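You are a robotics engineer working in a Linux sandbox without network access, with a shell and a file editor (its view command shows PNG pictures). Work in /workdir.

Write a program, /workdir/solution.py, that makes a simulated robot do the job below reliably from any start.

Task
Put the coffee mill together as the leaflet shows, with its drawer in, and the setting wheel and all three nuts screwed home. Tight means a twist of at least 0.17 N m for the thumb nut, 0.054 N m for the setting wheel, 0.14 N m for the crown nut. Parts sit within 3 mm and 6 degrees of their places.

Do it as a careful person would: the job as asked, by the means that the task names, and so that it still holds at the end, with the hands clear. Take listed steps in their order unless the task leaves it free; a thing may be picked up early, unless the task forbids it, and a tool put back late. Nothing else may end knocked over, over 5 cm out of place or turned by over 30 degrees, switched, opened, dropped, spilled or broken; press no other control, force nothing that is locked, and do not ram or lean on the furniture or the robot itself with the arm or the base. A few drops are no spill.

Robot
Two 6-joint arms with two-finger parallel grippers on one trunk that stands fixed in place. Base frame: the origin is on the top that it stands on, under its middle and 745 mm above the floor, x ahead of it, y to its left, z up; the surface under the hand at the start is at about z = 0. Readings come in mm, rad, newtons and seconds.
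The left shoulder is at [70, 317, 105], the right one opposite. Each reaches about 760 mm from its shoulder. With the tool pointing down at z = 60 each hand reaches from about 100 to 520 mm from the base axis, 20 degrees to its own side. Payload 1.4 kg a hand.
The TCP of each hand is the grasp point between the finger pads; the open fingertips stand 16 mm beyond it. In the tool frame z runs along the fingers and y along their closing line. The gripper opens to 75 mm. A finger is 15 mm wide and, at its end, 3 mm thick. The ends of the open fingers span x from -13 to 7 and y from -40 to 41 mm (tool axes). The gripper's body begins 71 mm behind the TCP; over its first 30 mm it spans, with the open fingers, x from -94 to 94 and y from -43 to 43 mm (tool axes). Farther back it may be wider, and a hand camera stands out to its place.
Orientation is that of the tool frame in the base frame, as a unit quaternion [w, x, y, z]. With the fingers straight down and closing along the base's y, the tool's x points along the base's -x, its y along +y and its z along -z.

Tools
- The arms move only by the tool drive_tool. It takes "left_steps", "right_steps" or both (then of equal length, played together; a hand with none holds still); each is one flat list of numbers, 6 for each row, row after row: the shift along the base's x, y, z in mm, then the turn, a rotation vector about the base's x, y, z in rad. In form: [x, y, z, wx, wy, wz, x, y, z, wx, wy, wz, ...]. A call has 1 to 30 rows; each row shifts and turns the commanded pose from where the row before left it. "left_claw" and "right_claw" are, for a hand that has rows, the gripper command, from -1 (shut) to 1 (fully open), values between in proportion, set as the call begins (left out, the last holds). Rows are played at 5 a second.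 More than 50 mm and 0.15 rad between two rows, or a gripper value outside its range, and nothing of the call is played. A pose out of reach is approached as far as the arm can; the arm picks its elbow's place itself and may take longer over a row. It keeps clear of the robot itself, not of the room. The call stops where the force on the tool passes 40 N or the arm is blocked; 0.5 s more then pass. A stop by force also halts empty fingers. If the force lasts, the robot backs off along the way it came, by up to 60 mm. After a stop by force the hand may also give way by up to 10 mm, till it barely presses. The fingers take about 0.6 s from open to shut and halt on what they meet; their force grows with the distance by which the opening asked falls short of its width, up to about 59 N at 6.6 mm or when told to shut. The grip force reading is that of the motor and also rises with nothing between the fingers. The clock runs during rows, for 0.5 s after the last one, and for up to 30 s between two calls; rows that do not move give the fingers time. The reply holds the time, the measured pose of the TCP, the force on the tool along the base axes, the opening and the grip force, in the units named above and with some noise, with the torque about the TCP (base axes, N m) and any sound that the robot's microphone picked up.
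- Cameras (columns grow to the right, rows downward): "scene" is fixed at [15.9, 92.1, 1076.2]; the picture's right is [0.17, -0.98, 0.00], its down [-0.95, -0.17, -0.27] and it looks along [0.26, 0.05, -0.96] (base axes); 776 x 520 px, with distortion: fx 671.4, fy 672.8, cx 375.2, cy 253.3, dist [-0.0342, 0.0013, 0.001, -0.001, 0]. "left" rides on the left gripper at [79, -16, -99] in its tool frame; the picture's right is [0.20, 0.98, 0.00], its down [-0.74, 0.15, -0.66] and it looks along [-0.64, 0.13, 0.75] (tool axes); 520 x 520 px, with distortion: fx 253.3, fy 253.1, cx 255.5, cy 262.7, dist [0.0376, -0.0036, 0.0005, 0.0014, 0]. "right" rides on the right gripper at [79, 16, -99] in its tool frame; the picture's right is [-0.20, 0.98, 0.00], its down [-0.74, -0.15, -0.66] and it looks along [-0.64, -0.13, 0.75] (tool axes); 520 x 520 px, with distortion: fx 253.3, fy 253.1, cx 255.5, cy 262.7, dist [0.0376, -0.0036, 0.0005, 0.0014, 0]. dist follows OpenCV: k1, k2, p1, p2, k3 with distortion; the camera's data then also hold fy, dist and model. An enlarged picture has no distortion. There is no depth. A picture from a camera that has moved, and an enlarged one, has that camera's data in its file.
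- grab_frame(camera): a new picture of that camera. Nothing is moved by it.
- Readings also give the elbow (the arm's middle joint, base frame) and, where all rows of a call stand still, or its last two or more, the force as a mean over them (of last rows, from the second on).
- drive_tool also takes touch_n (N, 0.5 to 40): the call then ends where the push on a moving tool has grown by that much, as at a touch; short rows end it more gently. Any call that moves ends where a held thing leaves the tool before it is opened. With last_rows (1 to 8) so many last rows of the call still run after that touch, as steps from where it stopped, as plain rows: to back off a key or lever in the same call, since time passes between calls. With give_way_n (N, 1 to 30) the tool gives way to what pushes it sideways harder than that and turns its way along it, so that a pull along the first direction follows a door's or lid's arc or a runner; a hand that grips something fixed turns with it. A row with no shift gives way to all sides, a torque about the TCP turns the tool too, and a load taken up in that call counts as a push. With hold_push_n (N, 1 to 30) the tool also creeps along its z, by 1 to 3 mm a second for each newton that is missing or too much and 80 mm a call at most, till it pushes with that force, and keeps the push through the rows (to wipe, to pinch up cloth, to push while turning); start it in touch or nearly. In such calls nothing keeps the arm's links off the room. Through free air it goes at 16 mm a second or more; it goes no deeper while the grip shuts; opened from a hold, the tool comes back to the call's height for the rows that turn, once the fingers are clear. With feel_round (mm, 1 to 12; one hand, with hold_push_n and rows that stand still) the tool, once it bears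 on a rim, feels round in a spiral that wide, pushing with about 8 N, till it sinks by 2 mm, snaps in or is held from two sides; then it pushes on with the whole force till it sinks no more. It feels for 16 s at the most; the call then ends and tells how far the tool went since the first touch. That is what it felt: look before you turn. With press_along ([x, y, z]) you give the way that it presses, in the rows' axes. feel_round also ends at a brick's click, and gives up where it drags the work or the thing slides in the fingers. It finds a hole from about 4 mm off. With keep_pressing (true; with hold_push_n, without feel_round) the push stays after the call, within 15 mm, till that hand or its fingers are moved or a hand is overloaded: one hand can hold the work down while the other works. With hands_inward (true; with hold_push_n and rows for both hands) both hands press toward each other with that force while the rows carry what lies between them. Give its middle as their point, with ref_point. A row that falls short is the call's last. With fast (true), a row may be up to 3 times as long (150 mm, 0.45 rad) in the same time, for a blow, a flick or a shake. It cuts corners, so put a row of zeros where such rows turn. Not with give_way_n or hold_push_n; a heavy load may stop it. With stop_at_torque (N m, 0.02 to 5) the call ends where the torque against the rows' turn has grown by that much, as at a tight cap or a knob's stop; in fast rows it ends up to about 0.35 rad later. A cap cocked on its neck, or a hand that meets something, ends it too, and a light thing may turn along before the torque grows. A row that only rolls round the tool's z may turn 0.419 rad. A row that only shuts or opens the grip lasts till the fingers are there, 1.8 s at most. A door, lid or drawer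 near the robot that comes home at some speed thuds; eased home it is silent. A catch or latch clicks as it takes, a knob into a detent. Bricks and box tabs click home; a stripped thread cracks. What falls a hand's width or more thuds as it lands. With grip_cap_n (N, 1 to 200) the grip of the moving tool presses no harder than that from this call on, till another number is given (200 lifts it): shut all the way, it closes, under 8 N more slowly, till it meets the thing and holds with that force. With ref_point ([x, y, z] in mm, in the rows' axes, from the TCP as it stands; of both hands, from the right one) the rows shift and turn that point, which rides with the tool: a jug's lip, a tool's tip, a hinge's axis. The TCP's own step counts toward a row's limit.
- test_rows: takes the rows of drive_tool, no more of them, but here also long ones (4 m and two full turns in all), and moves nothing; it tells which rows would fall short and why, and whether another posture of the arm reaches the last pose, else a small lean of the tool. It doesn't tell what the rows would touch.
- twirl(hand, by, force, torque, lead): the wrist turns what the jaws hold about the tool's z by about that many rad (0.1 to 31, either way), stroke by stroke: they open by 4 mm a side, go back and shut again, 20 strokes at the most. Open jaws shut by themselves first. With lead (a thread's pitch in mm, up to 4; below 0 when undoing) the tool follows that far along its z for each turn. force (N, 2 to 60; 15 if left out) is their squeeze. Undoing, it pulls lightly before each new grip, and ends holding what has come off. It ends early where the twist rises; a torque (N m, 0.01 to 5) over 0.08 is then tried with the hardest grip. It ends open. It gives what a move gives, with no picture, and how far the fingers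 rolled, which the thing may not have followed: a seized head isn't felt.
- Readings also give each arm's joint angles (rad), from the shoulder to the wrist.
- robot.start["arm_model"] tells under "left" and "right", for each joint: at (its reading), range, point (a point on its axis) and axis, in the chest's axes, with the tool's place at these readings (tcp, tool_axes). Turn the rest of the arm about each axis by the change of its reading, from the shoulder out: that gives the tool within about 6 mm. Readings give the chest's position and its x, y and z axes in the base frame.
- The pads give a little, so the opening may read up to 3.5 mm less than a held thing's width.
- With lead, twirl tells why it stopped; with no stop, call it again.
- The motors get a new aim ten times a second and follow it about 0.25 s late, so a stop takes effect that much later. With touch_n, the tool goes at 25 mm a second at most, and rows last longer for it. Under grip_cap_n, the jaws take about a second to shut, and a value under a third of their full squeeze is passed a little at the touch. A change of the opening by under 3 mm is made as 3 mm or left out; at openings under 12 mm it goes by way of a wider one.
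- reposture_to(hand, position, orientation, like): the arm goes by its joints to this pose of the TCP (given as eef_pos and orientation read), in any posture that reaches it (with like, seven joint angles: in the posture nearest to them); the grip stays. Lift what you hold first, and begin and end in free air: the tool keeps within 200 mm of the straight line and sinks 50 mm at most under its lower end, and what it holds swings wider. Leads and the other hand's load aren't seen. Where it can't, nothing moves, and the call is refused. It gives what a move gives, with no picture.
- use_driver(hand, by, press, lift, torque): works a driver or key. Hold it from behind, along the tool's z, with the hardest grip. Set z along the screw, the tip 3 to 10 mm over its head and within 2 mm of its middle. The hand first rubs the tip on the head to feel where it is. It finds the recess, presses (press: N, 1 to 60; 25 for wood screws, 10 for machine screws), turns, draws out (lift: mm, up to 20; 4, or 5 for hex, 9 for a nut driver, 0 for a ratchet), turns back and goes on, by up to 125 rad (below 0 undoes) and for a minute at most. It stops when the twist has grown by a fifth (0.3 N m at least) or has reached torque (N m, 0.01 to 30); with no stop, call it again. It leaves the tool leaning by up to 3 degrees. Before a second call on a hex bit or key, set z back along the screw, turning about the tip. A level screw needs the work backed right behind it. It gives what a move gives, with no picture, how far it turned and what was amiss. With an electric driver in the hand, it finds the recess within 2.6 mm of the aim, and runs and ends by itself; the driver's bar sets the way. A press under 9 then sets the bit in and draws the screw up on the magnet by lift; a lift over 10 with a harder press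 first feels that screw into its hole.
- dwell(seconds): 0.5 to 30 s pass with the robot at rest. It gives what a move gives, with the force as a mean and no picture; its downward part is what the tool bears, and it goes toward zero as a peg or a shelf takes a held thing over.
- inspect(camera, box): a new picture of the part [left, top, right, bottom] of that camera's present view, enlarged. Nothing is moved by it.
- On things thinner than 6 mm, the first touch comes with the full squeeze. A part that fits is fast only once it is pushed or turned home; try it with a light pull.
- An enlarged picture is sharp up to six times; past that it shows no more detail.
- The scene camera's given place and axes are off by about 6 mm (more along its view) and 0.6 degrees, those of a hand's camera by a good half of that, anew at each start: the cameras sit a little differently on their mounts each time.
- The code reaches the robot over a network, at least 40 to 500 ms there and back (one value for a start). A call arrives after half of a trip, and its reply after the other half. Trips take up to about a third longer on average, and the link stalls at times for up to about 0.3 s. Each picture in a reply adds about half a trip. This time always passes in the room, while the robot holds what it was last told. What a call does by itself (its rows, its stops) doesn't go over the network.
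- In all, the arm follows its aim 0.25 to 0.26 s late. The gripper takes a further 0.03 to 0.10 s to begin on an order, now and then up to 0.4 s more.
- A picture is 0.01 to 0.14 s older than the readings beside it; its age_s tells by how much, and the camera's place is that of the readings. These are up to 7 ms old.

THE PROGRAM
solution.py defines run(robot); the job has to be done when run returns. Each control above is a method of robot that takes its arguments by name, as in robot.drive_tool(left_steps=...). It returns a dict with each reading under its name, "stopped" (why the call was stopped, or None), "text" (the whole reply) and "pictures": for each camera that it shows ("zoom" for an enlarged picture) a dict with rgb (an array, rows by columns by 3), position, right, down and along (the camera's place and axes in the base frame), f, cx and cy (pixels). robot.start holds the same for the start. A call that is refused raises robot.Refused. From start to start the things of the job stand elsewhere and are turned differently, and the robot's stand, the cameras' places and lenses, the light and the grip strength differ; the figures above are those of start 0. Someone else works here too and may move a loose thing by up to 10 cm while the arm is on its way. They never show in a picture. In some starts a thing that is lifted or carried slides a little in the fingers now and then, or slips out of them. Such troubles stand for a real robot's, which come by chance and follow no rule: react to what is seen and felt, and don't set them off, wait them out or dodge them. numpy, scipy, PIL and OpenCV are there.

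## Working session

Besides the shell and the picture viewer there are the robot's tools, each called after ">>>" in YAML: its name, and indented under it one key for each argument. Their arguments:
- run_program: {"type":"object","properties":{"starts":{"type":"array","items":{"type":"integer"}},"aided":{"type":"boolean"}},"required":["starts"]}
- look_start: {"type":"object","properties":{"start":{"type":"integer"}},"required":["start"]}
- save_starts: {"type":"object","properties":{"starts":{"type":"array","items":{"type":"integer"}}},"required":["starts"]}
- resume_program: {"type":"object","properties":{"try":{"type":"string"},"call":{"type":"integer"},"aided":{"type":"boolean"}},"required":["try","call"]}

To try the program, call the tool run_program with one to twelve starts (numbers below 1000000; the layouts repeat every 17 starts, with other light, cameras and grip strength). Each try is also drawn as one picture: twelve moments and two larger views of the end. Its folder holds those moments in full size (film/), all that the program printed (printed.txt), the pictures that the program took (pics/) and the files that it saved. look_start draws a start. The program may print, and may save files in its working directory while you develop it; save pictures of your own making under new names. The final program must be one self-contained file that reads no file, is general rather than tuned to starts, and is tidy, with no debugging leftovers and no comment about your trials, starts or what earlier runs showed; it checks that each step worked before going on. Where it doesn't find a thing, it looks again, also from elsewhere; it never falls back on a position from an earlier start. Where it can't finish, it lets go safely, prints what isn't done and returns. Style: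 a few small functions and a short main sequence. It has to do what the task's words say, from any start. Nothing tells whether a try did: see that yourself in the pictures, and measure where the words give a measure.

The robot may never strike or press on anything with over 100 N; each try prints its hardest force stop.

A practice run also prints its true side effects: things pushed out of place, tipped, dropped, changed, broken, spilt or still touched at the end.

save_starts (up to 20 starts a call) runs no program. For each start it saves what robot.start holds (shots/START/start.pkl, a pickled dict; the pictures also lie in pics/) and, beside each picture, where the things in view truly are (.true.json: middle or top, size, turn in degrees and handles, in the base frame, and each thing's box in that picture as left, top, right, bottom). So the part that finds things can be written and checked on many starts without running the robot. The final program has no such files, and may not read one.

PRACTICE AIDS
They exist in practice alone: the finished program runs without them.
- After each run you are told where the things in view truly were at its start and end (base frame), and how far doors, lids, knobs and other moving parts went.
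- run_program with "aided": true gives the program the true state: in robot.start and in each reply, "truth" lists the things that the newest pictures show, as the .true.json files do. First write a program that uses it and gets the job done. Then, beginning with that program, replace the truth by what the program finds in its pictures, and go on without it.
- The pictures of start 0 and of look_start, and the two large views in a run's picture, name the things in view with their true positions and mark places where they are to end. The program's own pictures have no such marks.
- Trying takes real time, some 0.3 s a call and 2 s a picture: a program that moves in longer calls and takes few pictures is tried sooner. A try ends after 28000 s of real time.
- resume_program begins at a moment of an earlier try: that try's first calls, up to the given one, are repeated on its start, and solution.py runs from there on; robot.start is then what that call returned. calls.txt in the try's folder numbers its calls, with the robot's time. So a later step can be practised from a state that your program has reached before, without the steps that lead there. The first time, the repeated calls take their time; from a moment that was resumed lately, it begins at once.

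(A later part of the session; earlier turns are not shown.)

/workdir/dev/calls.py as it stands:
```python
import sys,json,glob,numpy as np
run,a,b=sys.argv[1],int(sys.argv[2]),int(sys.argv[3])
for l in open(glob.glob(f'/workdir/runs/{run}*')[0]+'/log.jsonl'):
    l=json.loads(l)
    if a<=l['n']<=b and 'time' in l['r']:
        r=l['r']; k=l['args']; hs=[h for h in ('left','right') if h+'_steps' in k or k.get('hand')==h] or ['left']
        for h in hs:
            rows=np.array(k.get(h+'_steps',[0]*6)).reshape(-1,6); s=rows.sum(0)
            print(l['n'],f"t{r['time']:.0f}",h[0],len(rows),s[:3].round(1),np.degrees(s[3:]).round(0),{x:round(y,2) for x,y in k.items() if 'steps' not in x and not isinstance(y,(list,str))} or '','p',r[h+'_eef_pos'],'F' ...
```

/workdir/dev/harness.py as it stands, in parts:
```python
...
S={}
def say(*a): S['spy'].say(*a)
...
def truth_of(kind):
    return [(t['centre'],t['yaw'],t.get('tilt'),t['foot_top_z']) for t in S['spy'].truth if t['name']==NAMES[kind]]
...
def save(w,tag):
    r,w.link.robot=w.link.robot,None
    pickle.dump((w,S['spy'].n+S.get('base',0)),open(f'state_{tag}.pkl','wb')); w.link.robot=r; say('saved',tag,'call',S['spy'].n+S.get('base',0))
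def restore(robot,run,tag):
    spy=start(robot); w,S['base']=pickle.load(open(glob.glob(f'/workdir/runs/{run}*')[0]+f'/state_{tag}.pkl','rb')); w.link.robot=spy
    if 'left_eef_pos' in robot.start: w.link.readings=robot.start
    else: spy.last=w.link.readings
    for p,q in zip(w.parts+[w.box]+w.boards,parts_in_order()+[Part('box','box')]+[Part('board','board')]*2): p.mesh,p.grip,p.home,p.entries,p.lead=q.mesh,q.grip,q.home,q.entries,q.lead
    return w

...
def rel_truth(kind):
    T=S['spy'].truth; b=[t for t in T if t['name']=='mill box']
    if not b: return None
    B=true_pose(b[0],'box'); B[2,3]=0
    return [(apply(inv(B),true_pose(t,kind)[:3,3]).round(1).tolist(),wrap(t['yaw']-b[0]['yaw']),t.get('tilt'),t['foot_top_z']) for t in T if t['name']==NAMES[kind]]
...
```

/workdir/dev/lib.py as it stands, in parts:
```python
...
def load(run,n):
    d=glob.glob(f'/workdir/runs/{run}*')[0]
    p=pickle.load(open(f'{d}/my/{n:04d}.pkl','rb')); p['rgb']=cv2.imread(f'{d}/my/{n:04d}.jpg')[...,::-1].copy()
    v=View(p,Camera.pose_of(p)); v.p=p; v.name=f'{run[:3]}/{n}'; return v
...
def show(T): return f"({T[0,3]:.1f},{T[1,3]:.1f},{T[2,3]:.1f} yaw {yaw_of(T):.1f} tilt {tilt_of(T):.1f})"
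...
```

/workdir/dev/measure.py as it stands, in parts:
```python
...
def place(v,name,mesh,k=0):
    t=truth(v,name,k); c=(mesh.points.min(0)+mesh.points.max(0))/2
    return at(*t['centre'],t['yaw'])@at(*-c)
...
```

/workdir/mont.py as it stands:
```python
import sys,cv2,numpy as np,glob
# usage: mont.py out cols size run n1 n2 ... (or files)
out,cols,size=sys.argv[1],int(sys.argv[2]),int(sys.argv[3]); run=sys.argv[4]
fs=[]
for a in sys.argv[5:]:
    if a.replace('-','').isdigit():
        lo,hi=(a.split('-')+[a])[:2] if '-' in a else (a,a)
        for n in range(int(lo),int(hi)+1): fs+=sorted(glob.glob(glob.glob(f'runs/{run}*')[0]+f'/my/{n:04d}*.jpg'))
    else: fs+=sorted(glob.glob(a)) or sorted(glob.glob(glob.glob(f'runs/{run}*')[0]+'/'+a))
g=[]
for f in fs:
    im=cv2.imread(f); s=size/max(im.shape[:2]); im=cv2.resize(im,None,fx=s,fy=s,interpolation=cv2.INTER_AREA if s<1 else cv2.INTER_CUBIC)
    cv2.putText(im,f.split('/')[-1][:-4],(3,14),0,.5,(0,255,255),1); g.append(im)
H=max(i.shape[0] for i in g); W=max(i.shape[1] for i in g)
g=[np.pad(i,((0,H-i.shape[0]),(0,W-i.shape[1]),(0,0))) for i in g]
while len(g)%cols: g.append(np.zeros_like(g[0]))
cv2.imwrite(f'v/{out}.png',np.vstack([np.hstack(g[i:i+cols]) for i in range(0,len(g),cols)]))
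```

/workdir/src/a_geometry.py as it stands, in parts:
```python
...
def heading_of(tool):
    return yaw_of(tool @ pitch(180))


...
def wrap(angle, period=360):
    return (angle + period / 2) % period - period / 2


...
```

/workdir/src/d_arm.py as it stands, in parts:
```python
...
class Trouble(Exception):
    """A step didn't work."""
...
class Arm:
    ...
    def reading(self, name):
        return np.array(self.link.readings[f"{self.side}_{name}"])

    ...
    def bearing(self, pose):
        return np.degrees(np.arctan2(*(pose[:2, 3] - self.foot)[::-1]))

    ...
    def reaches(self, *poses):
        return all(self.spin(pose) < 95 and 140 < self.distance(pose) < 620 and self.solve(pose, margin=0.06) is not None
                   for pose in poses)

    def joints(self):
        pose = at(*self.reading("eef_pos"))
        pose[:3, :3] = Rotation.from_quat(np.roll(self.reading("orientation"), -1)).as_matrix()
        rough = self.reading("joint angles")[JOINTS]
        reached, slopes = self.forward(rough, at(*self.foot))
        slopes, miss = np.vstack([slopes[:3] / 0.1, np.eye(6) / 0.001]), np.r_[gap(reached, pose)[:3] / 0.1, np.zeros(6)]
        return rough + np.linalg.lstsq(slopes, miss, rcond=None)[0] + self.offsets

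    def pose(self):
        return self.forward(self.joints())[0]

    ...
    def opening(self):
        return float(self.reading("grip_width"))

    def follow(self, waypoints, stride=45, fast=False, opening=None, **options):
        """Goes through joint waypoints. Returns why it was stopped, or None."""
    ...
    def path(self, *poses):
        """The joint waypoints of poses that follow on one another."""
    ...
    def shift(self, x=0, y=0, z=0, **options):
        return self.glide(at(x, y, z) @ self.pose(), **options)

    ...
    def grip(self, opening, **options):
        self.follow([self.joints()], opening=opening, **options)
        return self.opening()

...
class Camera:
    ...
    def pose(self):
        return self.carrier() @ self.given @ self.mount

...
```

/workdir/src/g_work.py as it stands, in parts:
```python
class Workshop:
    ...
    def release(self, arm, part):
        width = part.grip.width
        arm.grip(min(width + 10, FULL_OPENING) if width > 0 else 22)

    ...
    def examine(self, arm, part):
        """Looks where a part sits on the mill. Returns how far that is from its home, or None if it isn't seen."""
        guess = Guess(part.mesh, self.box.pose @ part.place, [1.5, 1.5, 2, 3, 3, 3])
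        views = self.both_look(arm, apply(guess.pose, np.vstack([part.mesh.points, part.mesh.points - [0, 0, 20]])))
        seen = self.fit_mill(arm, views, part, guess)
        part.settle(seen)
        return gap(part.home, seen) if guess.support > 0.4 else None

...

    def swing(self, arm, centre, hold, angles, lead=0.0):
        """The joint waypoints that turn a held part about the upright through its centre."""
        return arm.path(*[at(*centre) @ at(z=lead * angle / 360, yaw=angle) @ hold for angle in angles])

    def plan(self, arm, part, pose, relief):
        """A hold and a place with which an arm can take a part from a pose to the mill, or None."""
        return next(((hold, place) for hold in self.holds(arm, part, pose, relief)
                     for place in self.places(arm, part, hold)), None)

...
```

>>> resume_program:
  try: "030_start9"
  call: 419
  aided: true

```text
start 9: the program ran to its end; ended at 770 s after 43 calls; force stops 0; side effects: none; picture: runs/031_start9/film.png
truly, at the start (base frame, mm): mill box middle [298.0, 214.0, 69.0], turned -80.0 degrees; grounds drawer middle [275.0, 508.0, 29.0], turned -87.0 degrees; burr seat middle [288.0, 375.0, 21.0], turned 3.0 degrees; burr ring middle [417.0, 449.0, 18.0], turned -87.0 degrees; burr spindle middle [426.0, 374.0, 64.0], turned -87.0 degrees; bean hopper middle [424.0, -169.0, 24.0], turned -89.0 degrees; brass pillar middle [417.0, 551.0, 33.0], turned -87.0 degrees; brass pillar middle [419.0, 506.0, 33.0], turned -87.0 degrees; bearing bridge middle [392.0, -79.0, 19.0], turned 1.0 degrees; thrust washer middle [257.0, -81.0, 18.0], turned -89.0 degrees; mill crank middle [330.0, -17.0, 34.0], turned 1.0 degrees; thumb nut middle [243.0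, -142.0, 14.0], turned -89.0 degrees; thumb nut middle [244.0, -197.0, 14.0], turned -89.0 degrees; setting wheel middle [308.0, -136.0, 13.0], turned -89.0 degrees; crown nut middle [309.0, -196.0, 17.0], turned -89.0 degrees; crank board middle [343.0, -105.0, 8.0], turned -89.0 degrees
truly, at the end (base frame, mm): mill box middle [198.0, 134.0, 69.0], turned -100.0 degrees; grounds drawer middle [184.0, 136.0, 31.0], turned -100.0 degrees; burr seat middle [206.0, 132.0, 67.0], turned -99.0 degrees; burr ring middle [206.0, 132.0, 77.0], turned 174.0 degrees; burr spindle middle [206.0, 132.0, 111.0], turned -162.0 degrees; bean hopper middle [206.0, 131.0, 97.0], turned -99.0 degrees; brass pillar middle [215.0, 182.0, 92.0], turned -161.0 degrees; brass pillar middle [198.0, 84.0, 92.0], turned -167.0 degrees; bearing bridge middle [206.0, 132.0, 121.0], turned -99.0 degrees; thrust washer middle [257.0, -82.0, 18.0], turned -89.0 degrees; mill crank middle [330.0, -18.0, 34.0], turned 1.0 degrees; thumb nut middle [215.0, 182.0, 135.0], turned -121.0 degrees; thumb nut middle [244.0, -197.0, 14.0], turned -89.0 degrees; setting wheel middle [308.0, -136.0, 13.0], turned -89.0 degrees; crown nut middle [309.0, -196.0, 17.0], turned -89.0 degrees; crank board middle [343.0, -105.0, 8.0], turned -89.0 degrees
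```

```bash
cd /workdir; cut -c1-260 runs/031_start9/out.txt
```

```text
[11 t=723] left miss [ 0.59 -0.39  0.67 -0.24 -0.09  0.05] 22.7 15 20
[16 t=734]     seen (-48.36,-0.02,161.0) yaw 90.2 tilt 1.3
[25 t=748]     seen (-49.97,0.41,142.9) yaw 89.9 tilt 1.1
[25 t=748] saved nutover call 444
[28 t=750]     seen (-49.04,1.44,130.0) yaw 88.9 tilt 0.3
[28 t=750] down [([-50.2, -0.1, 129.0], 86.0, 0, [129.0, 141.0]), ([318.0, 94.3, 8.0], 11.0, 0, [8.0, 20.0])] [ 0.8 -0.8  0.9] [ 0.05  0.   -0.01] 22.4 (208.4,134.9,0.6 yaw -99.2 tilt 0.1)
[28 t=750] saved nuton call 447
[31 t=754]     seen (-50.49,0.52,129.5) yaw 53.8 tilt 0.4
[31 t=754] turned [([-50.2, -0.1, 129.0], 50.0, 0, [129.0, 141.0]), ([318.0, 94.3, 8.0], 11.0, 0, [8.0, 20.0])] [ 0.3 -2.4 -0.9] [ 0.09 -0.04  0.05] 22.2 (209.2,133.9,-0.1 yaw -99.5 tilt 0.3)
[34 t=758]     seen (-50.41,0.90,129.6) yaw 18.5 tilt 0.7
[34 t=758] turned [([-50.2, -0.1, 129.0], 14.0, 0, [129.0, 141.0]), ([318.0, 94.3, 8.0], 11.0, 0, [8.0, 20.0])] [-1.3 -1.2  0. ] [ 0.12 -0.05  0.07] 22.1 (208.6,134.1,-0.4 yaw -99.4 tilt 0.2)
[37 t=761]     seen (-51.02,0.56,129.3) yaw -15.3 tilt 0.9
[37 t=761] turned [([-50.2, -0.1, 129.0], -21.0, 0, [129.0, 141.0]), ([318.0, 94.3, 8.0], 11.0, 0, [8.0, 20.0])] [-2.2  0.2 -1.3] [-0.03  0.02  0.1 ] 22.1 (206.8,133.3,-0.1 yaw -99.6 tilt 0.5)
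[37 t=761] saved nutturned call 456
[40 t=764] [-1.51  0.48  5.57 -0.    0.   -0.27]
[40 t=764] released [([-50.2, -0.1, 129.0], -21.0, 0, [129.0, 141.0]), ([318.0, 94.3, 8.0], 11.0, 0, [8.0, 20.0])] [-1.3  0.4 -1.2] [ 0.02 -0.02  0.02] 35.0 (207.1,133.7,-1.1 yaw -99.8 tilt 0.6)
[43 t=768] [-1.54  0.47  5.57 -0.    0.   -0.28]
[43 t=768] later [([-50.2, -0.1, 129.0], -21.0, 0, [129.0, 141.0]), ([318.0, 94.3, 8.0], 11.0, 0, [8.0, 20.0])] [-1.3  0.4 -1.2] [ 0.02 -0.02  0.02] 35.0 (206.9,133.8,-1.3 yaw -99.8 tilt 0.6)
```

```bash
cd /workdir; python3 - <<'E'
p='/workdir/src/g_work.py'; s=open(p).read()
old=s[s.index('    def swing(self'):s.index('    def plan(self')]
new='''    def stroke(self, arm, part, torque):
        """Takes a new grip on a threaded part and turns it clockwise. Returns by how much, and whether it got tight."""
        axis = self.box.pose @ at(*part.place[:3, 3])
        axis = at(*axis[:3, 3], arm.bearing(axis))
        holds = [axis @ part.grip.hold(spin, part.grip.leans[0]) for spin in range(80, -81, -8)]
        holds = [hold for hold in holds if arm.reaches(hold)]
        back = [hold for hold in holds[::-1] if wrap(heading_of(hold) - heading_of(arm.pose())) > 0]
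        arm.follow([arm.joints()] + arm.path(*back[1::2], holds[0]), fast=True, opening=part.grip.width + 10)
        if abs(arm.grip(0) - part.grip.width + 1.5) > 3:
            raise Trouble(f"the fingers missed the {part.name}")
        start = arm.pose()
        centre = axis[:3, 3] + start[:3, 1] * ((start - axis)[:3, 3] @ start[:3, 1])
        hold = at(*-centre) @ start
        stopped = arm.follow(arm.path(*[at(*centre, -8 * k) @ hold for k in range(1, len(holds))]), stop_at_torque=torque)
        turned = wrap(heading_of(start) - heading_of(arm.pose()))
        part.place = at(z=-part.lead * turned / 360) @ part.place
        return turned, bool(stopped)

'''
s=s.replace(old,new); open(p,'w').write(s)
E
cat > solution.py <<'E'
import sys; sys.path.insert(0,'/workdir/dev')
from harness import *
def run(robot):
    w=restore(robot,'031_start9','nutturned'); L,R=w.arms; arm=L
    S['quiet']=('fit_mill','sight','check_hold','calibrate')
    p=w.parts[8]; p.place,p.pose=at(-50,0,129),None
    def state(*tag): say(*tag,rel_truth('nut')[:1],arm.reading('force'),arm.reading('wrist_torque'),arm.opening(),show(w.box.pose),truth_of('box')[0][:2])
    tight=0
    for k in range(18):
        t,stop=w.stroke(arm,p,0.2)
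        w.release(arm,p) if 0 else None
        if k%3==0 or stop:
            e=w.examine(arm,p); p.place[:2,3]=-50,0
            state(k,round(t),stop,e if e is None else e[:3])
        else: say(k,round(t),arm.reading('force'),arm.reading('wrist_torque'))
        tight+=stop
        if tight==1 and stop: save(w,'firststop')
        if tight>=3: break
    w.release(arm,p); arm.shift(z=30); save(w,'nut1')
E
```

```text
(no output)
```

>>> resume_program:
  try: "031_start9"
  call: 456
  aided: true

```text
start 9: the program ran to its end; ended at 946 s after 64 calls; force stops 0; side effects: none; picture: runs/032_start9/film.png
truly, at the start (base frame, mm): mill box middle [298.0, 214.0, 69.0], turned -80.0 degrees; grounds drawer middle [275.0, 508.0, 29.0], turned -87.0 degrees; burr seat middle [288.0, 375.0, 21.0], turned 3.0 degrees; burr ring middle [417.0, 449.0, 18.0], turned -87.0 degrees; burr spindle middle [426.0, 374.0, 64.0], turned -87.0 degrees; bean hopper middle [424.0, -169.0, 24.0], turned -89.0 degrees; brass pillar middle [417.0, 551.0, 33.0], turned -87.0 degrees; brass pillar middle [419.0, 506.0, 33.0], turned -87.0 degrees; bearing bridge middle [392.0, -79.0, 19.0], turned 1.0 degrees; thrust washer middle [257.0, -81.0, 18.0], turned -89.0 degrees; mill crank middle [330.0, -17.0, 34.0], turned 1.0 degrees; thumb nut middle [243.0, -142.0, 14.0], turned -89.0 degrees; thumb nut middle [244.0, -197.0, 14.0], turned -89.0 degrees; setting wheel middle [308.0, -136.0, 13.0], turned -89.0 degrees; crown nut middle [309.0, -196.0, 17.0], turned -89.0 degrees; crank board middle [343.0, -105.0, 8.0], turned -89.0 degrees
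truly, at the end (base frame, mm): mill box middle [201.0, 134.0, 69.0], turned -102.0 degrees; grounds drawer middle [187.0, 136.0, 31.0], turned -102.0 degrees; burr seat middle [209.0, 131.0, 67.0], turned -102.0 degrees; burr ring middle [209.0, 131.0, 77.0], turned 172.0 degrees; burr spindle middle [210.0, 131.0, 111.0], turned -165.0 degrees; bean hopper middle [209.0, 131.0, 97.0], turned -101.0 degrees; brass pillar middle [221.0, 181.0, 92.0], turned -163.0 degrees; brass pillar middle [199.0, 84.0, 92.0], turned -169.0 degrees; bearing bridge middle [209.0, 132.0, 120.0], turned -102.0 degrees; thrust washer middle [257.0, -82.0, 18.0], turned -89.0 degrees; mill crank middle [330.0, -18.0, 34.0], turned 1.0 degrees; thumb nut middle [220.0, 181.0, 129.0], turned -27.0 degrees; thumb nut middle [244.0, -197.0, 14.0], turned -89.0 degrees; setting wheel middle [308.0, -136.0, 13.0], turned -89.0 degrees; crown nut middle [309.0, -196.0, 17.0], turned -89.0 degrees; crank board middle [343.0, -105.0, 8.0], turned -89.0 degrees
```

```bash
cd /workdir; cut -c1-260 runs/032_start9/out.txt
```

```text
[5 t=773] 0 152 False [-1.33  0.62  5.16] [([-50.1, 0.8, 129.0], -169.0, 0, [129.0, 141.0])] [-1.2  0.5 -0.3] [ 0.   -0.18  0.04] 22.2 (206.5,133.7,-0.8 yaw -99.4 tilt 0.5) ([197.0, 134.0, 69.0], -99.0)
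[8 t=786] 1 151 [-3.3  0.4  0.5] [-0.07 -0.34  0.03]
[11 t=797] 2 159 [-1.8  1.9  0.9] [ 0.04 -0.11  0.03]
[16 t=808] 3 160 False [-0.7  -1.85  3.91] [([-50.4, 0.9, 127.0], 92.0, 0, [127.0, 139.0])] [-1.7  0.3 -1.3] [ 0.09 -0.15  0.01] 22.2 (207.4,133.7,-1.0 yaw -100.0 tilt 0.5) ([199.0, 134.0, 69.0], -100.0)
[19 t=821] 4 160 [-2.4  2.1 -0.3] [-0.03 -0.23  0.03]
[22 t=833] 5 160 [ 0.1  1.7 -0.2] [ 0.03 -0.19  0.02]
[25 t=844]    >> drive_tool stopped in row 25 (left hand): the held thing left the tool; the commanded pose is now the measured one stopped in row 25 (left hand): the held thing left the tool; the commanded pose is now the measured one
[27 t=844] 6 135 True [-1.21 -0.87  3.2 ] [([-50.3, 0.4, 127.0], 122.0, 0, [127.0, 139.0])] [-0.6  0.1  0.8] [ 0.08 -0.01  0.04] 0.0 (208.8,131.2,-1.1 yaw -101.3 tilt 0.3) ([201.0, 127.0, 69.0], -103.0)
[27 t=844] saved firststop call 483
[30 t=856] 7 160 [-0.5 -0.4  0. ] [0.07 0.25 0.03]
[33 t=867] 8 159 [-1.   2.4  0.7] [-0.2   0.06  0.  ]
[38 t=878] 9 159 False [-1.19  1.17  1.61] [([-50.6, 0.0, 125.0], 6.0, 0, [125.0, 137.0])] [-2.6 -0.5 -0.4] [ 0.01 -0.12  0.04] 22.2 (207.1,131.1,-1.1 yaw -100.3 tilt 0.6) ([199.0, 131.0, 69.0], -101.0)
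[41 t=891] 10 160 [-0.7  1.2  0.8] [-0.07 -0.22  0.  ]
[44 t=902] 11 160 [-2.2  1.4  1. ] [-0.02 -0.28  0.02]
[49 t=914] 12 159 False [-1.1   1.12  0.33] [([-50.6, 0.0, 124.0], -100.0, 0, [124.0, 136.0])] [-1.5  1.  -1. ] [ 0.12 -0.13  0.02] 23.7 (207.4,131.6,-1.1 yaw -100.6 tilt 0.6) ([199.0, 132.0, 69.0], -101.0)
[52 t=926] 13 159 [-1.9  3.1  0.3] [-0.14 -0.25  0.08]
[55 t=935]    >> drive_tool stopped in row 7 (left hand): the torque grew by the amount asked; the commanded pose is now the measured one stopped in row 7 (left hand): the torque grew by the amount asked; the commanded pose is now the measured one
[57 t=935] 14 22 True None [([-50.1, 1.3, 123.0], 85.0, 0, [123.0, 135.0])] [ 0.9 -0.3 -0.2] [ 0.15  0.1  -0.07] 23.7 (208.3,132.1,-1.9 yaw -101.8 tilt 0.3) ([201.0, 133.0, 69.0], -102.0)
[60 t=941]    >> drive_tool stopped in row 3 (left hand): the torque grew by the amount asked; the commanded pose is now the measured one stopped in row 3 (left hand): the torque grew by the amount asked; the commanded pose is now the measured one
[62 t=941] 15 8 True None [([-49.9, 0.3, 123.0], 75.0, 0, [123.0, 135.0])] [ 0.3 -0.1  0.5] [0.25 0.07 0.03] 22.6 (208.8,132.1,-1.8 yaw -101.6 tilt 0.2) ([201.0, 134.0, 69.0], -102.0)
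[64 t=945] saved nut1 call 520
```

```bash
cd /workdir; python3 dev/calls.py 032 1 34 | cut -c1-230; python3 mont.py a 3 460 032 my/0015_fit.jpg my/0026_fit.jpg my/0056_fit.jpg my/0016_fit.jpg my/0027_fit.jpg my/0057_fit.jpg
```

```text
1 t766 l 11 [ 3.4 -6.1 -0.8] [  7.   2. 142.] {'left_claw': -0.07, 'fast': 1} p [213.3, 185.3, 146.8] F [-1.1, 0.8, -1.4] T [0.01, -0.01, 0.02] w 35.0 0.1 
2 t767 l 1 [0. 0. 0.] [0. 0. 0.] {'left_claw': -1.0} p [214.5, 184.5, 146.9] F [0.3, -0.7, -0.4] T [0.05, 0.09, -0.05] w 22.6 59.4 
3 t773 l 25 [-3.2  6.3  0.6] [  -6.   -2. -152.] {'stop_at_torque': 0.2} p [211.1, 193.0, 147.3] F [-1.2, 0.5, -0.3] T [0.0, -0.18, 0.04] w 22.2 59.4 
6 t778 l 11 [ 2.  -9.6 -0.7] [  4.   1. 152.] {'left_claw': -0.07, 'fast': 1} p [212.1, 181.2, 146.5] F [-0.9, 2.1, -3.2] T [0.03, -0.02, -0.02] w 35.2 0.1 
7 t779 l 1 [0. 0. 0.] [0. 0. 0.] {'left_claw': -1.0} p [211.6, 181.6, 146.7] F [0.0, 1.3, -1.2] T [-0.02, -0.03, 0.0] w 23.7 58.9 
8 t786 l 26 [-0.2 11.1  0.5] [  -6.   -2. -152.] {'stop_at_torque': 0.2} p [212.4, 196.8, 146.9] F [-3.3, 0.4, 0.5] T [-0.07, -0.34, 0.03] w 23.7 58.5 
9 t789 l 12 [  0.6 -13.4  -0.7] [  5.   2. 152.] {'left_claw': -0.07, 'fast': 1} p [212.4, 178.5, 146.7] F [-0.8, 2.3, -0.8] T [0.0, -0.02, 0.02] w 34.6 0.0 
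10 t790 l 1 [0. 0. 0.] [0. 0. 0.] {'left_claw': -1.0} p [211.2, 180.2, 146.8] F [-1.2, 2.4, -0.3] T [-0.21, -0.13, -0.01] w 23.7 59.1 
11 t797 l 27 [ 2.1 13.3  0.6] [  -6.   -2. -160.] {'stop_at_torque': 0.2} p [215.1, 197.2, 146.8] F [-1.8, 1.9, 0.9] T [0.04, -0.11, 0.03] w 23.4 59.2 
12 t800 l 12 [ -2.  -13.8  -1. ] [  6.   1. 160.] {'left_claw': -0.07, 'fast': 1} p [212.7, 178.5, 145.0] F [-1.2, 1.1, -2.6] T [-0.02, -0.05, 0.03] w 35.4 0.0 
13 t802 l 1 [0. 0. 0.] [0. 0. 0.] {'left_claw': -1.0} p [211.2, 179.7, 145.2] F [-2.4, 0.5, 0.5] T [-0.02, -0.16, -0.03] w 22.7 58.7 
14 t808 l 27 [ 2.2 14.   0.5] [  -6.   -2. -160.] {'stop_at_torque': 0.2} p [217.1, 198.8, 145.5] F [-1.7, 0.3, -1.3] T [0.09, -0.15, 0.01] w 22.2 59.0 
17 t813 l 12 [ -2.5 -15.5  -0.3] [  5.   2. 161.] {'left_claw': -0.07, 'fast': 1} p [215.4, 180.1, 145.6] F [0.2, 1.4, -3.1] T [0.06, -0.05, -0.01] w 35.2 0.1 
18 t814 l 1 [0. 0. 0.] [0. 0. 0.] {'left_claw': -1.0} p [212.4, 179.3, 145.9] F [0.0, 1.9, 0.4] T [0.0, 0.01, -0.04] w 22.1 59.1 
19 t821 l 28 [ 2.8 14.7  0.7] [  -6.   -2. -160.] {'stop_at_torque': 0.2} p [217.0, 196.8, 145.9] F [-2.4, 2.1, -0.3] T [-0.03, -0.23, 0.03] w 22.1 58.5 
20 t825 l 12 [ -2.4 -13.5  -1.1] [  6.   2. 160.] {'left_claw': -0.07, 'fast': 1} p [212.0, 178.9, 145.7] F [-0.4, 1.6, -0.8] T [-0.02, -0.05, -0.05] w 35.0 0.0 
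21 t826 l 1 [0. 0. 0.] [0. 0. 0.] {'left_claw': -1.0} p [212.3, 178.7, 145.8] F [0.0, 0.9, -0.7] T [-0.07, -0.04, -0.04] w 23.7 58.8 
22 t833 l 27 [ 3.6 15.3  0.6] [  -6.   -2. -160.] {'stop_at_torque': 0.2} p [218.8, 198.6, 145.8] F [0.1, 1.7, -0.2] T [0.03, -0.19, 0.02] w 23.7 58.7 
23 t836 l 12 [ -4.2 -15.3  -1.6] [  6.   2. 160.] {'left_claw': -0.07, 'fast': 1} p [212.8, 177.3, 145.1] F [-0.7, 0.6, -1.7] T [-0.01, 0.01, -0.01] w 34.6 0.0 
24 t838 l 1 [0. 0. 0.] [0. 0. 0.] {'left_claw': -1.0} p [212.8, 177.9, 145.2] F [-1.0, 1.7, -0.2] T [0.02, -0.02, 0.11] w 23.0 59.0 
25 t844 l 27 [ 3.9 15.7  0.7] [  -6.   -2. -160.] {'stop_at_torque': 0.2} p [212.5, 206.2, 145.4] F [-0.6, 0.1, 0.8] T [0.08, -0.01, 0.04] w 0.0 45.3 stopped in row 25 (left hand): the held 
28 t849 l 10 [  3.3 -24.7  -1.3] [  3.   2. 134.] {'left_claw': -0.07, 'fast': 1} p [214.0, 177.7, 143.9] F [0.2, 0.2, -0.2] T [-0.06, -0.04, -0.03] w 35.0 0.1 
29 t850 l 1 [0. 0. 0.] [0. 0. 0.] {'left_claw': -1.0} p [216.6, 175.9, 143.8] F [0.4, -0.1, -0.6] T [-0.03, 0.0, 0.0] w 22.2 58.9 
30 t856 l 26 [ 2.4 12.3  0.8] [  -6.   -2. -160.] {'stop_at_torque': 0.2} p [218.4, 190.1, 143.7] F [-0.5, -0.4, 0.0] T [0.07, 0.25, 0.03] w 22.1 58.9 
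31 t860 l 12 [-2.6 -8.6 -0.1] [  7.   2. 160.] {'left_claw': -0.07, 'fast': 1} p [215.5, 180.9, 144.1] F [0.8, 1.9, -1.4] T [-0.07, -0.02, -0.01] w 35.0 0.1 
32 t861 l 1 [0. 0. 0.] [0. 0. 0.] {'left_claw': -1.0} p [217.7, 179.3, 144.5] F [-0.4, 0.6, 0.4] T [-0.05, -0.05, 0.0] w 23.7 58.8 
33 t867 l 26 [-1.3  7.6  0.8] [  -6.   -2. -160.] {'stop_at_torque': 0.2} p [215.3, 189.0, 144.2] F [-1.0, 2.4, 0.7] T [-0.2, 0.06, 0.0] w 23.7 58.6 
34 t871 l 12 [ 0.5 -7.4 -1.1] [  6.   2. 160.] {'left_claw': -0.07, 'fast': 1} p [212.5, 181.9, 142.5] F [0.2, 0.9, -1.9] T [-0.06, -0.04, -0.03] w 34.7 0.0 
```

View /workdir/v/a.png

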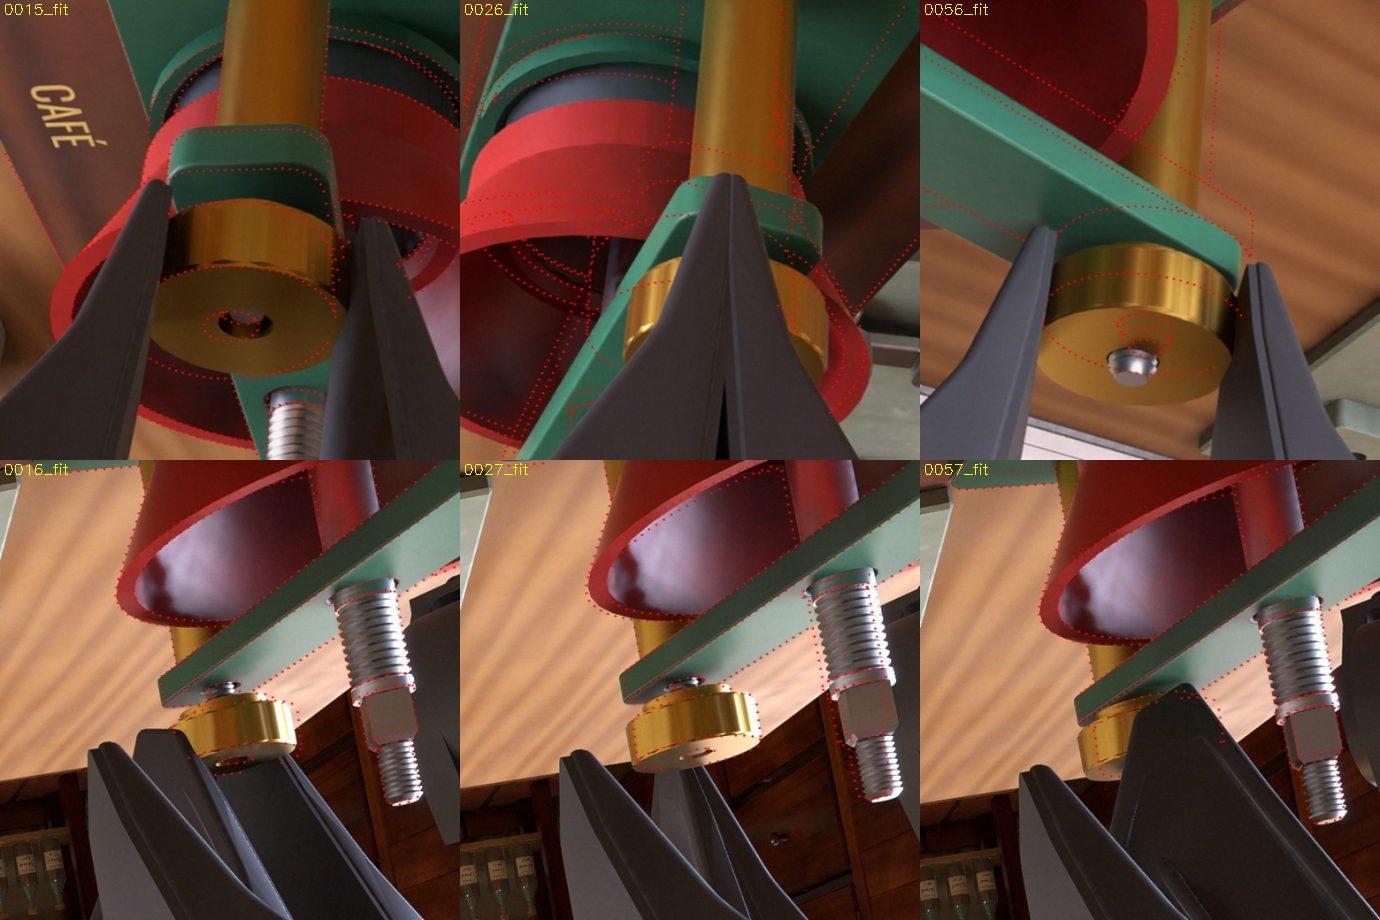

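```bash
cd /workdir; cat dev/param.py; python3 - <<'E'
import json
for t in json.load(open('shots/9/pics/000_scene.true.json')):
    print({k:v for k,v in t.items() if k in('name','size','centre','foot_top_z','yaw')})
E
python3 mont.py a 3 460 031 my/0024_fit.jpg my/0025_fit.jpg my/0011_fit.jpg my/0027_fit.jpg my/0028_fit.jpg my/0007_fit.jpg; grep -n "fit" runs/031_start9/fits.txt | cut -c1-170 | head -12
```

```text
# parametric models for measuring
from core import *
def tube(ri,ro,z0,z1,**k): return lathe((ri,z0),(ro,z0),(ro,z1),(ri,z1),(ri,z0),(ro,z0),**k)
def box(bx=72,by0=-86,by1=67,bz=10,bb=3,tx=67,ty0=-62,ty1=62,tz0=58,tz=68,tc=4,wx=64,wi=41,wy0=-59,wy1=59,hr=19,sx=50,sr=3,sz=138):
    m=block(-bx,bx,by0,by1,0,bz,bevel=bb)+block(-tx,tx,ty0,ty1,tz0,tz,tc)+block(-wx,-wi,wy0,wy1,bz,tz0)+block(wi,wx,wy0,wy1,bz,tz0)+block(-wi,wi,wy1-10,wy1-.8,bz,tz0)+hole(hr,tz,sides=32)
    for s in (-1,1): m+=lathe((sr,tz-1),(sr,tz),(sr,sz-1),(sr-1,sz),(0,sz),x=s*sx,sides=16)
    return m
def drawer(fx=46,fz0=0,fz=41,ft=6,wx=40,wt=4,wz=36,L=98,kz=20,kl=23,kr=9,fl=4,bt=6):
    m=block(-fx,fx,-ft,0,fz0,fz)+block(-wx,-wx+wt,0,L-3,0,wz)+block(wx-wt,wx,0,L-3,0,wz)+block(-wx+3,wx-3,L-bt,L,0,wz-1)+block(-wx+wt,wx-wt,0,L-bt,0,fl)
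    return m+lathe((4,-1),(4,0),(4,kl-14),(kr-1.5,kl-13),(kr,kl-4),(kr-3,kl),(0,kl),sides=20).moved(at(0,-ft,kz)@roll(90))
def seat(a=61,b=31,t=5,c=5,ro=30,ri=26.6,h=9,rt=29.5,rit=27.3,hx=50,hr=3.7,cr=4.4,oy=12.3,orr=4.4):
    return block(-a,a,-b,b,0,t,c)+lathe((ro,t-1),(ro,t),(ro,h),(ri,h),(ri,t),(0,t))+hole(hr,t,hx)+hole(hr,t,-hx)+hole(cr,t)+hole(orr,t,0,oy)+hole(orr,t,0,-oy)
def ring(ro=26,c=1,h=20,ri=20,rb=17):
    return lathe((rb,0),(ro,0),(ro,h-c),(ro-c,h),(ri,h),(rb,0),(ro,0))
def spindle(rb=14.5,rt=7.5,ch=20,r=5,z1=72,sq=3.5,z2=82,r2=2.9,h=93):
    return lathe((0,-10),(4,-10),(4,0),(rb,0),(rt,ch),(r,ch),(r,z1),(0,z1),sides=24)+block(-sq,sq,-sq,sq,z1,z2)+lathe((r2,z2-1),(r2,z2),(r2,h-1),(r2-1,h),(0,h),sides=16)
def hopper(r0=29,z0=10,r1=41.5,h=32,r2=38.5,r3=24,z3=10,r4=20,z4=5):
    return lathe((26.5,0),(r0,0),(r0,z0),(r1,h),(r2,h),(r3,z3),(r4,z4),(26.5,z4),(26.5,0),(r0,0),sides=40)
def pillar(ri=3.5,ro=7,h=50.5): return tube(ri,ro,0,h,sides=24)
def bridge(a=61,b=10,t=6,c=4,hx=50,hr=3.7,cr=5.6): return block(-a,a,-b,b,0,t,c)+hole(hr,t,hx)+hole(hr,t,-hx)+hole(cr,t)
def washer(ri=5.4,ro=11,h=4): return tube(ri,ro,0,h)
def nut(ri=3.2,ro=12.3,h=12,z0=2,r0=8): return lathe((ri,0),(r0,0),(r0,z0),(ro,z0),(ro,h),(ri,h),(ri,0),(r0,0))
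def wheel(ri=5.1,ro=16.8,h=10): return tube(ri,ro,0,h)
def crown(r0=7,z0=2,ro=10.8,z1=12,rd=9,h=17,r2=7,z2=15):
    return lathe((0,0),(r0,0),(r0,z0),(ro,z0),(ro,z1),(rd,z1),(r2,z2),(3.5,h-.5),(0,h))
def crank(a=10,h=9,c=4,sq=3.8,w=6,z0=0,t=5,x1=85,cx=-35,cr=12,ch=12,cb=3,kx=78,k0=6,k1=11,kz1=22,k2=10.5,kz2=30,k3=6,kh=36):
    return (block(-a,a,-a,a,0,h,c)+block(a-1,x1,-w,w,z0,t)+block(cx,1-a,-w,w,z0,t)+hole(sq*2**.5,h,sides=4).moved(at(yaw=45))+lathe((0,0),(cr,0),(cr,ch-cb),(cr-cb,ch),(0,ch),x=cx)
      +lathe((k0,t-1),(k0,t),(k1,kz1),(k2,kz2),(k3,kh),(0,kh),x=kx,sides=24))
def board(a=120,b=135,h=8,c=1.5): return block(-a,a,-b,b,0,h,bevel=c)
1:[4]   fit sight [4]  nut 0.94/202 (244.9,-142.5,8.1 yaw -89.3 tilt 0.1)[-0.3 -0.1  0.1 -0.1 -0.   0. ]
2:[6]   fit sight [6]  nut 0.90/245 (245.0,-142.6,8.4 yaw -89.6 tilt 0.1)[-0.   0.3  0.2 -0.1 -0.  -0.2]
3:[11]   fit check_hold [11]  nut 0.92/204 (244.3,-138.2,26.2 yaw -89.9 tilt 1.3)[ 0.6  0.  -0.5 -0.  -0.  -0.4]
4:[11]   fit check_hold [11]  nut 0.92/204 (244.3,-138.2,26.2 yaw -90.0 tilt 1.3)[ 0.1 -0.3 -0.3 -0.  -0.1 -0.4]
5:[14]   fit sight [14]  - 0.82/859 (209.7,135.0,0.3 yaw -99.9 tilt 0.4)[ 0.8 -1.6  1.1 -0.3 -0.2 -0.3]
6:[16]   fit fit_mill [15, 16]  nut 0.85/66 [-0.4 -0.2  0.   0.1  0.8 -0.1] - 0.77/1809 [-0.2  0.5  0.6  0.1 -0.1  0.2] [ 0.  0. -0.] [-0.1  0.2  0.1]
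7:[25]   fit fit_mill [24, 25]  nut 0.88/219 [ 0.3  0.1  0.1 -0.2 -0.9 -0. ] - 0.75/569 [-0.3  0.3  0.3  0.1  0.1  0.3] [-0.  0.  0.] [ 0.  -0.  -0.1]
8:[28]   fit fit_mill [27, 28]  nut 0.89/264 [-0.4 -0.  -0.1  0.   0.5 -0.5] - 0.77/536 [-0.9  0.6  0.9  0.2 -0.   0.3] [-0.  0. -0.] [ 0.  -0.1  0.1]
9:[31]   fit fit_mill [30, 31]  nut 0.85/275 [-0.4  0.3  0.2  0.7  0.3 -0.6] - 0.77/638 [ 0.8 -1.  -0.7  0.1 -0.3 -0.3] [-0.  0.  0.] [-0.1 -0.3 -0.2]
10:[34]   fit fit_mill [33, 34]  nut 0.93/293 [-0.1  0.1  0.   0.6  0.5  0. ] - 0.79/568 [-0.6  0.2 -0.4  0.  -0.2  0.1] [-0. -0.  0.] [-0.   0.1 -0. ]
11:[37]   fit fit_mill [36, 37]  nut 0.87/288 [-0.1  0.3  0.2  0.2  0.5  0.3] - 0.76/901 [-1.8 -0.8  0.3 -0.   0.5 -0.2] [ 0. -0.  0.] [-0.1  0.5 -0.2]
12:[40]   fit fit_mill [39, 40]  nut 0.82/334 [-0.2 -0.4 -0.5 -0.1  0.1 -0.4] - 0.74/1363 [ 0.3  0.4 -0.9  0.6  0.2 -0.2] [-0. -0.  0.] [ 0.4 -0.1 -0.1]Traceback (most recent call last):
  File "<stdin>", line 3, in <module>
AttributeError: 'str' object has no attribute 'items'
```

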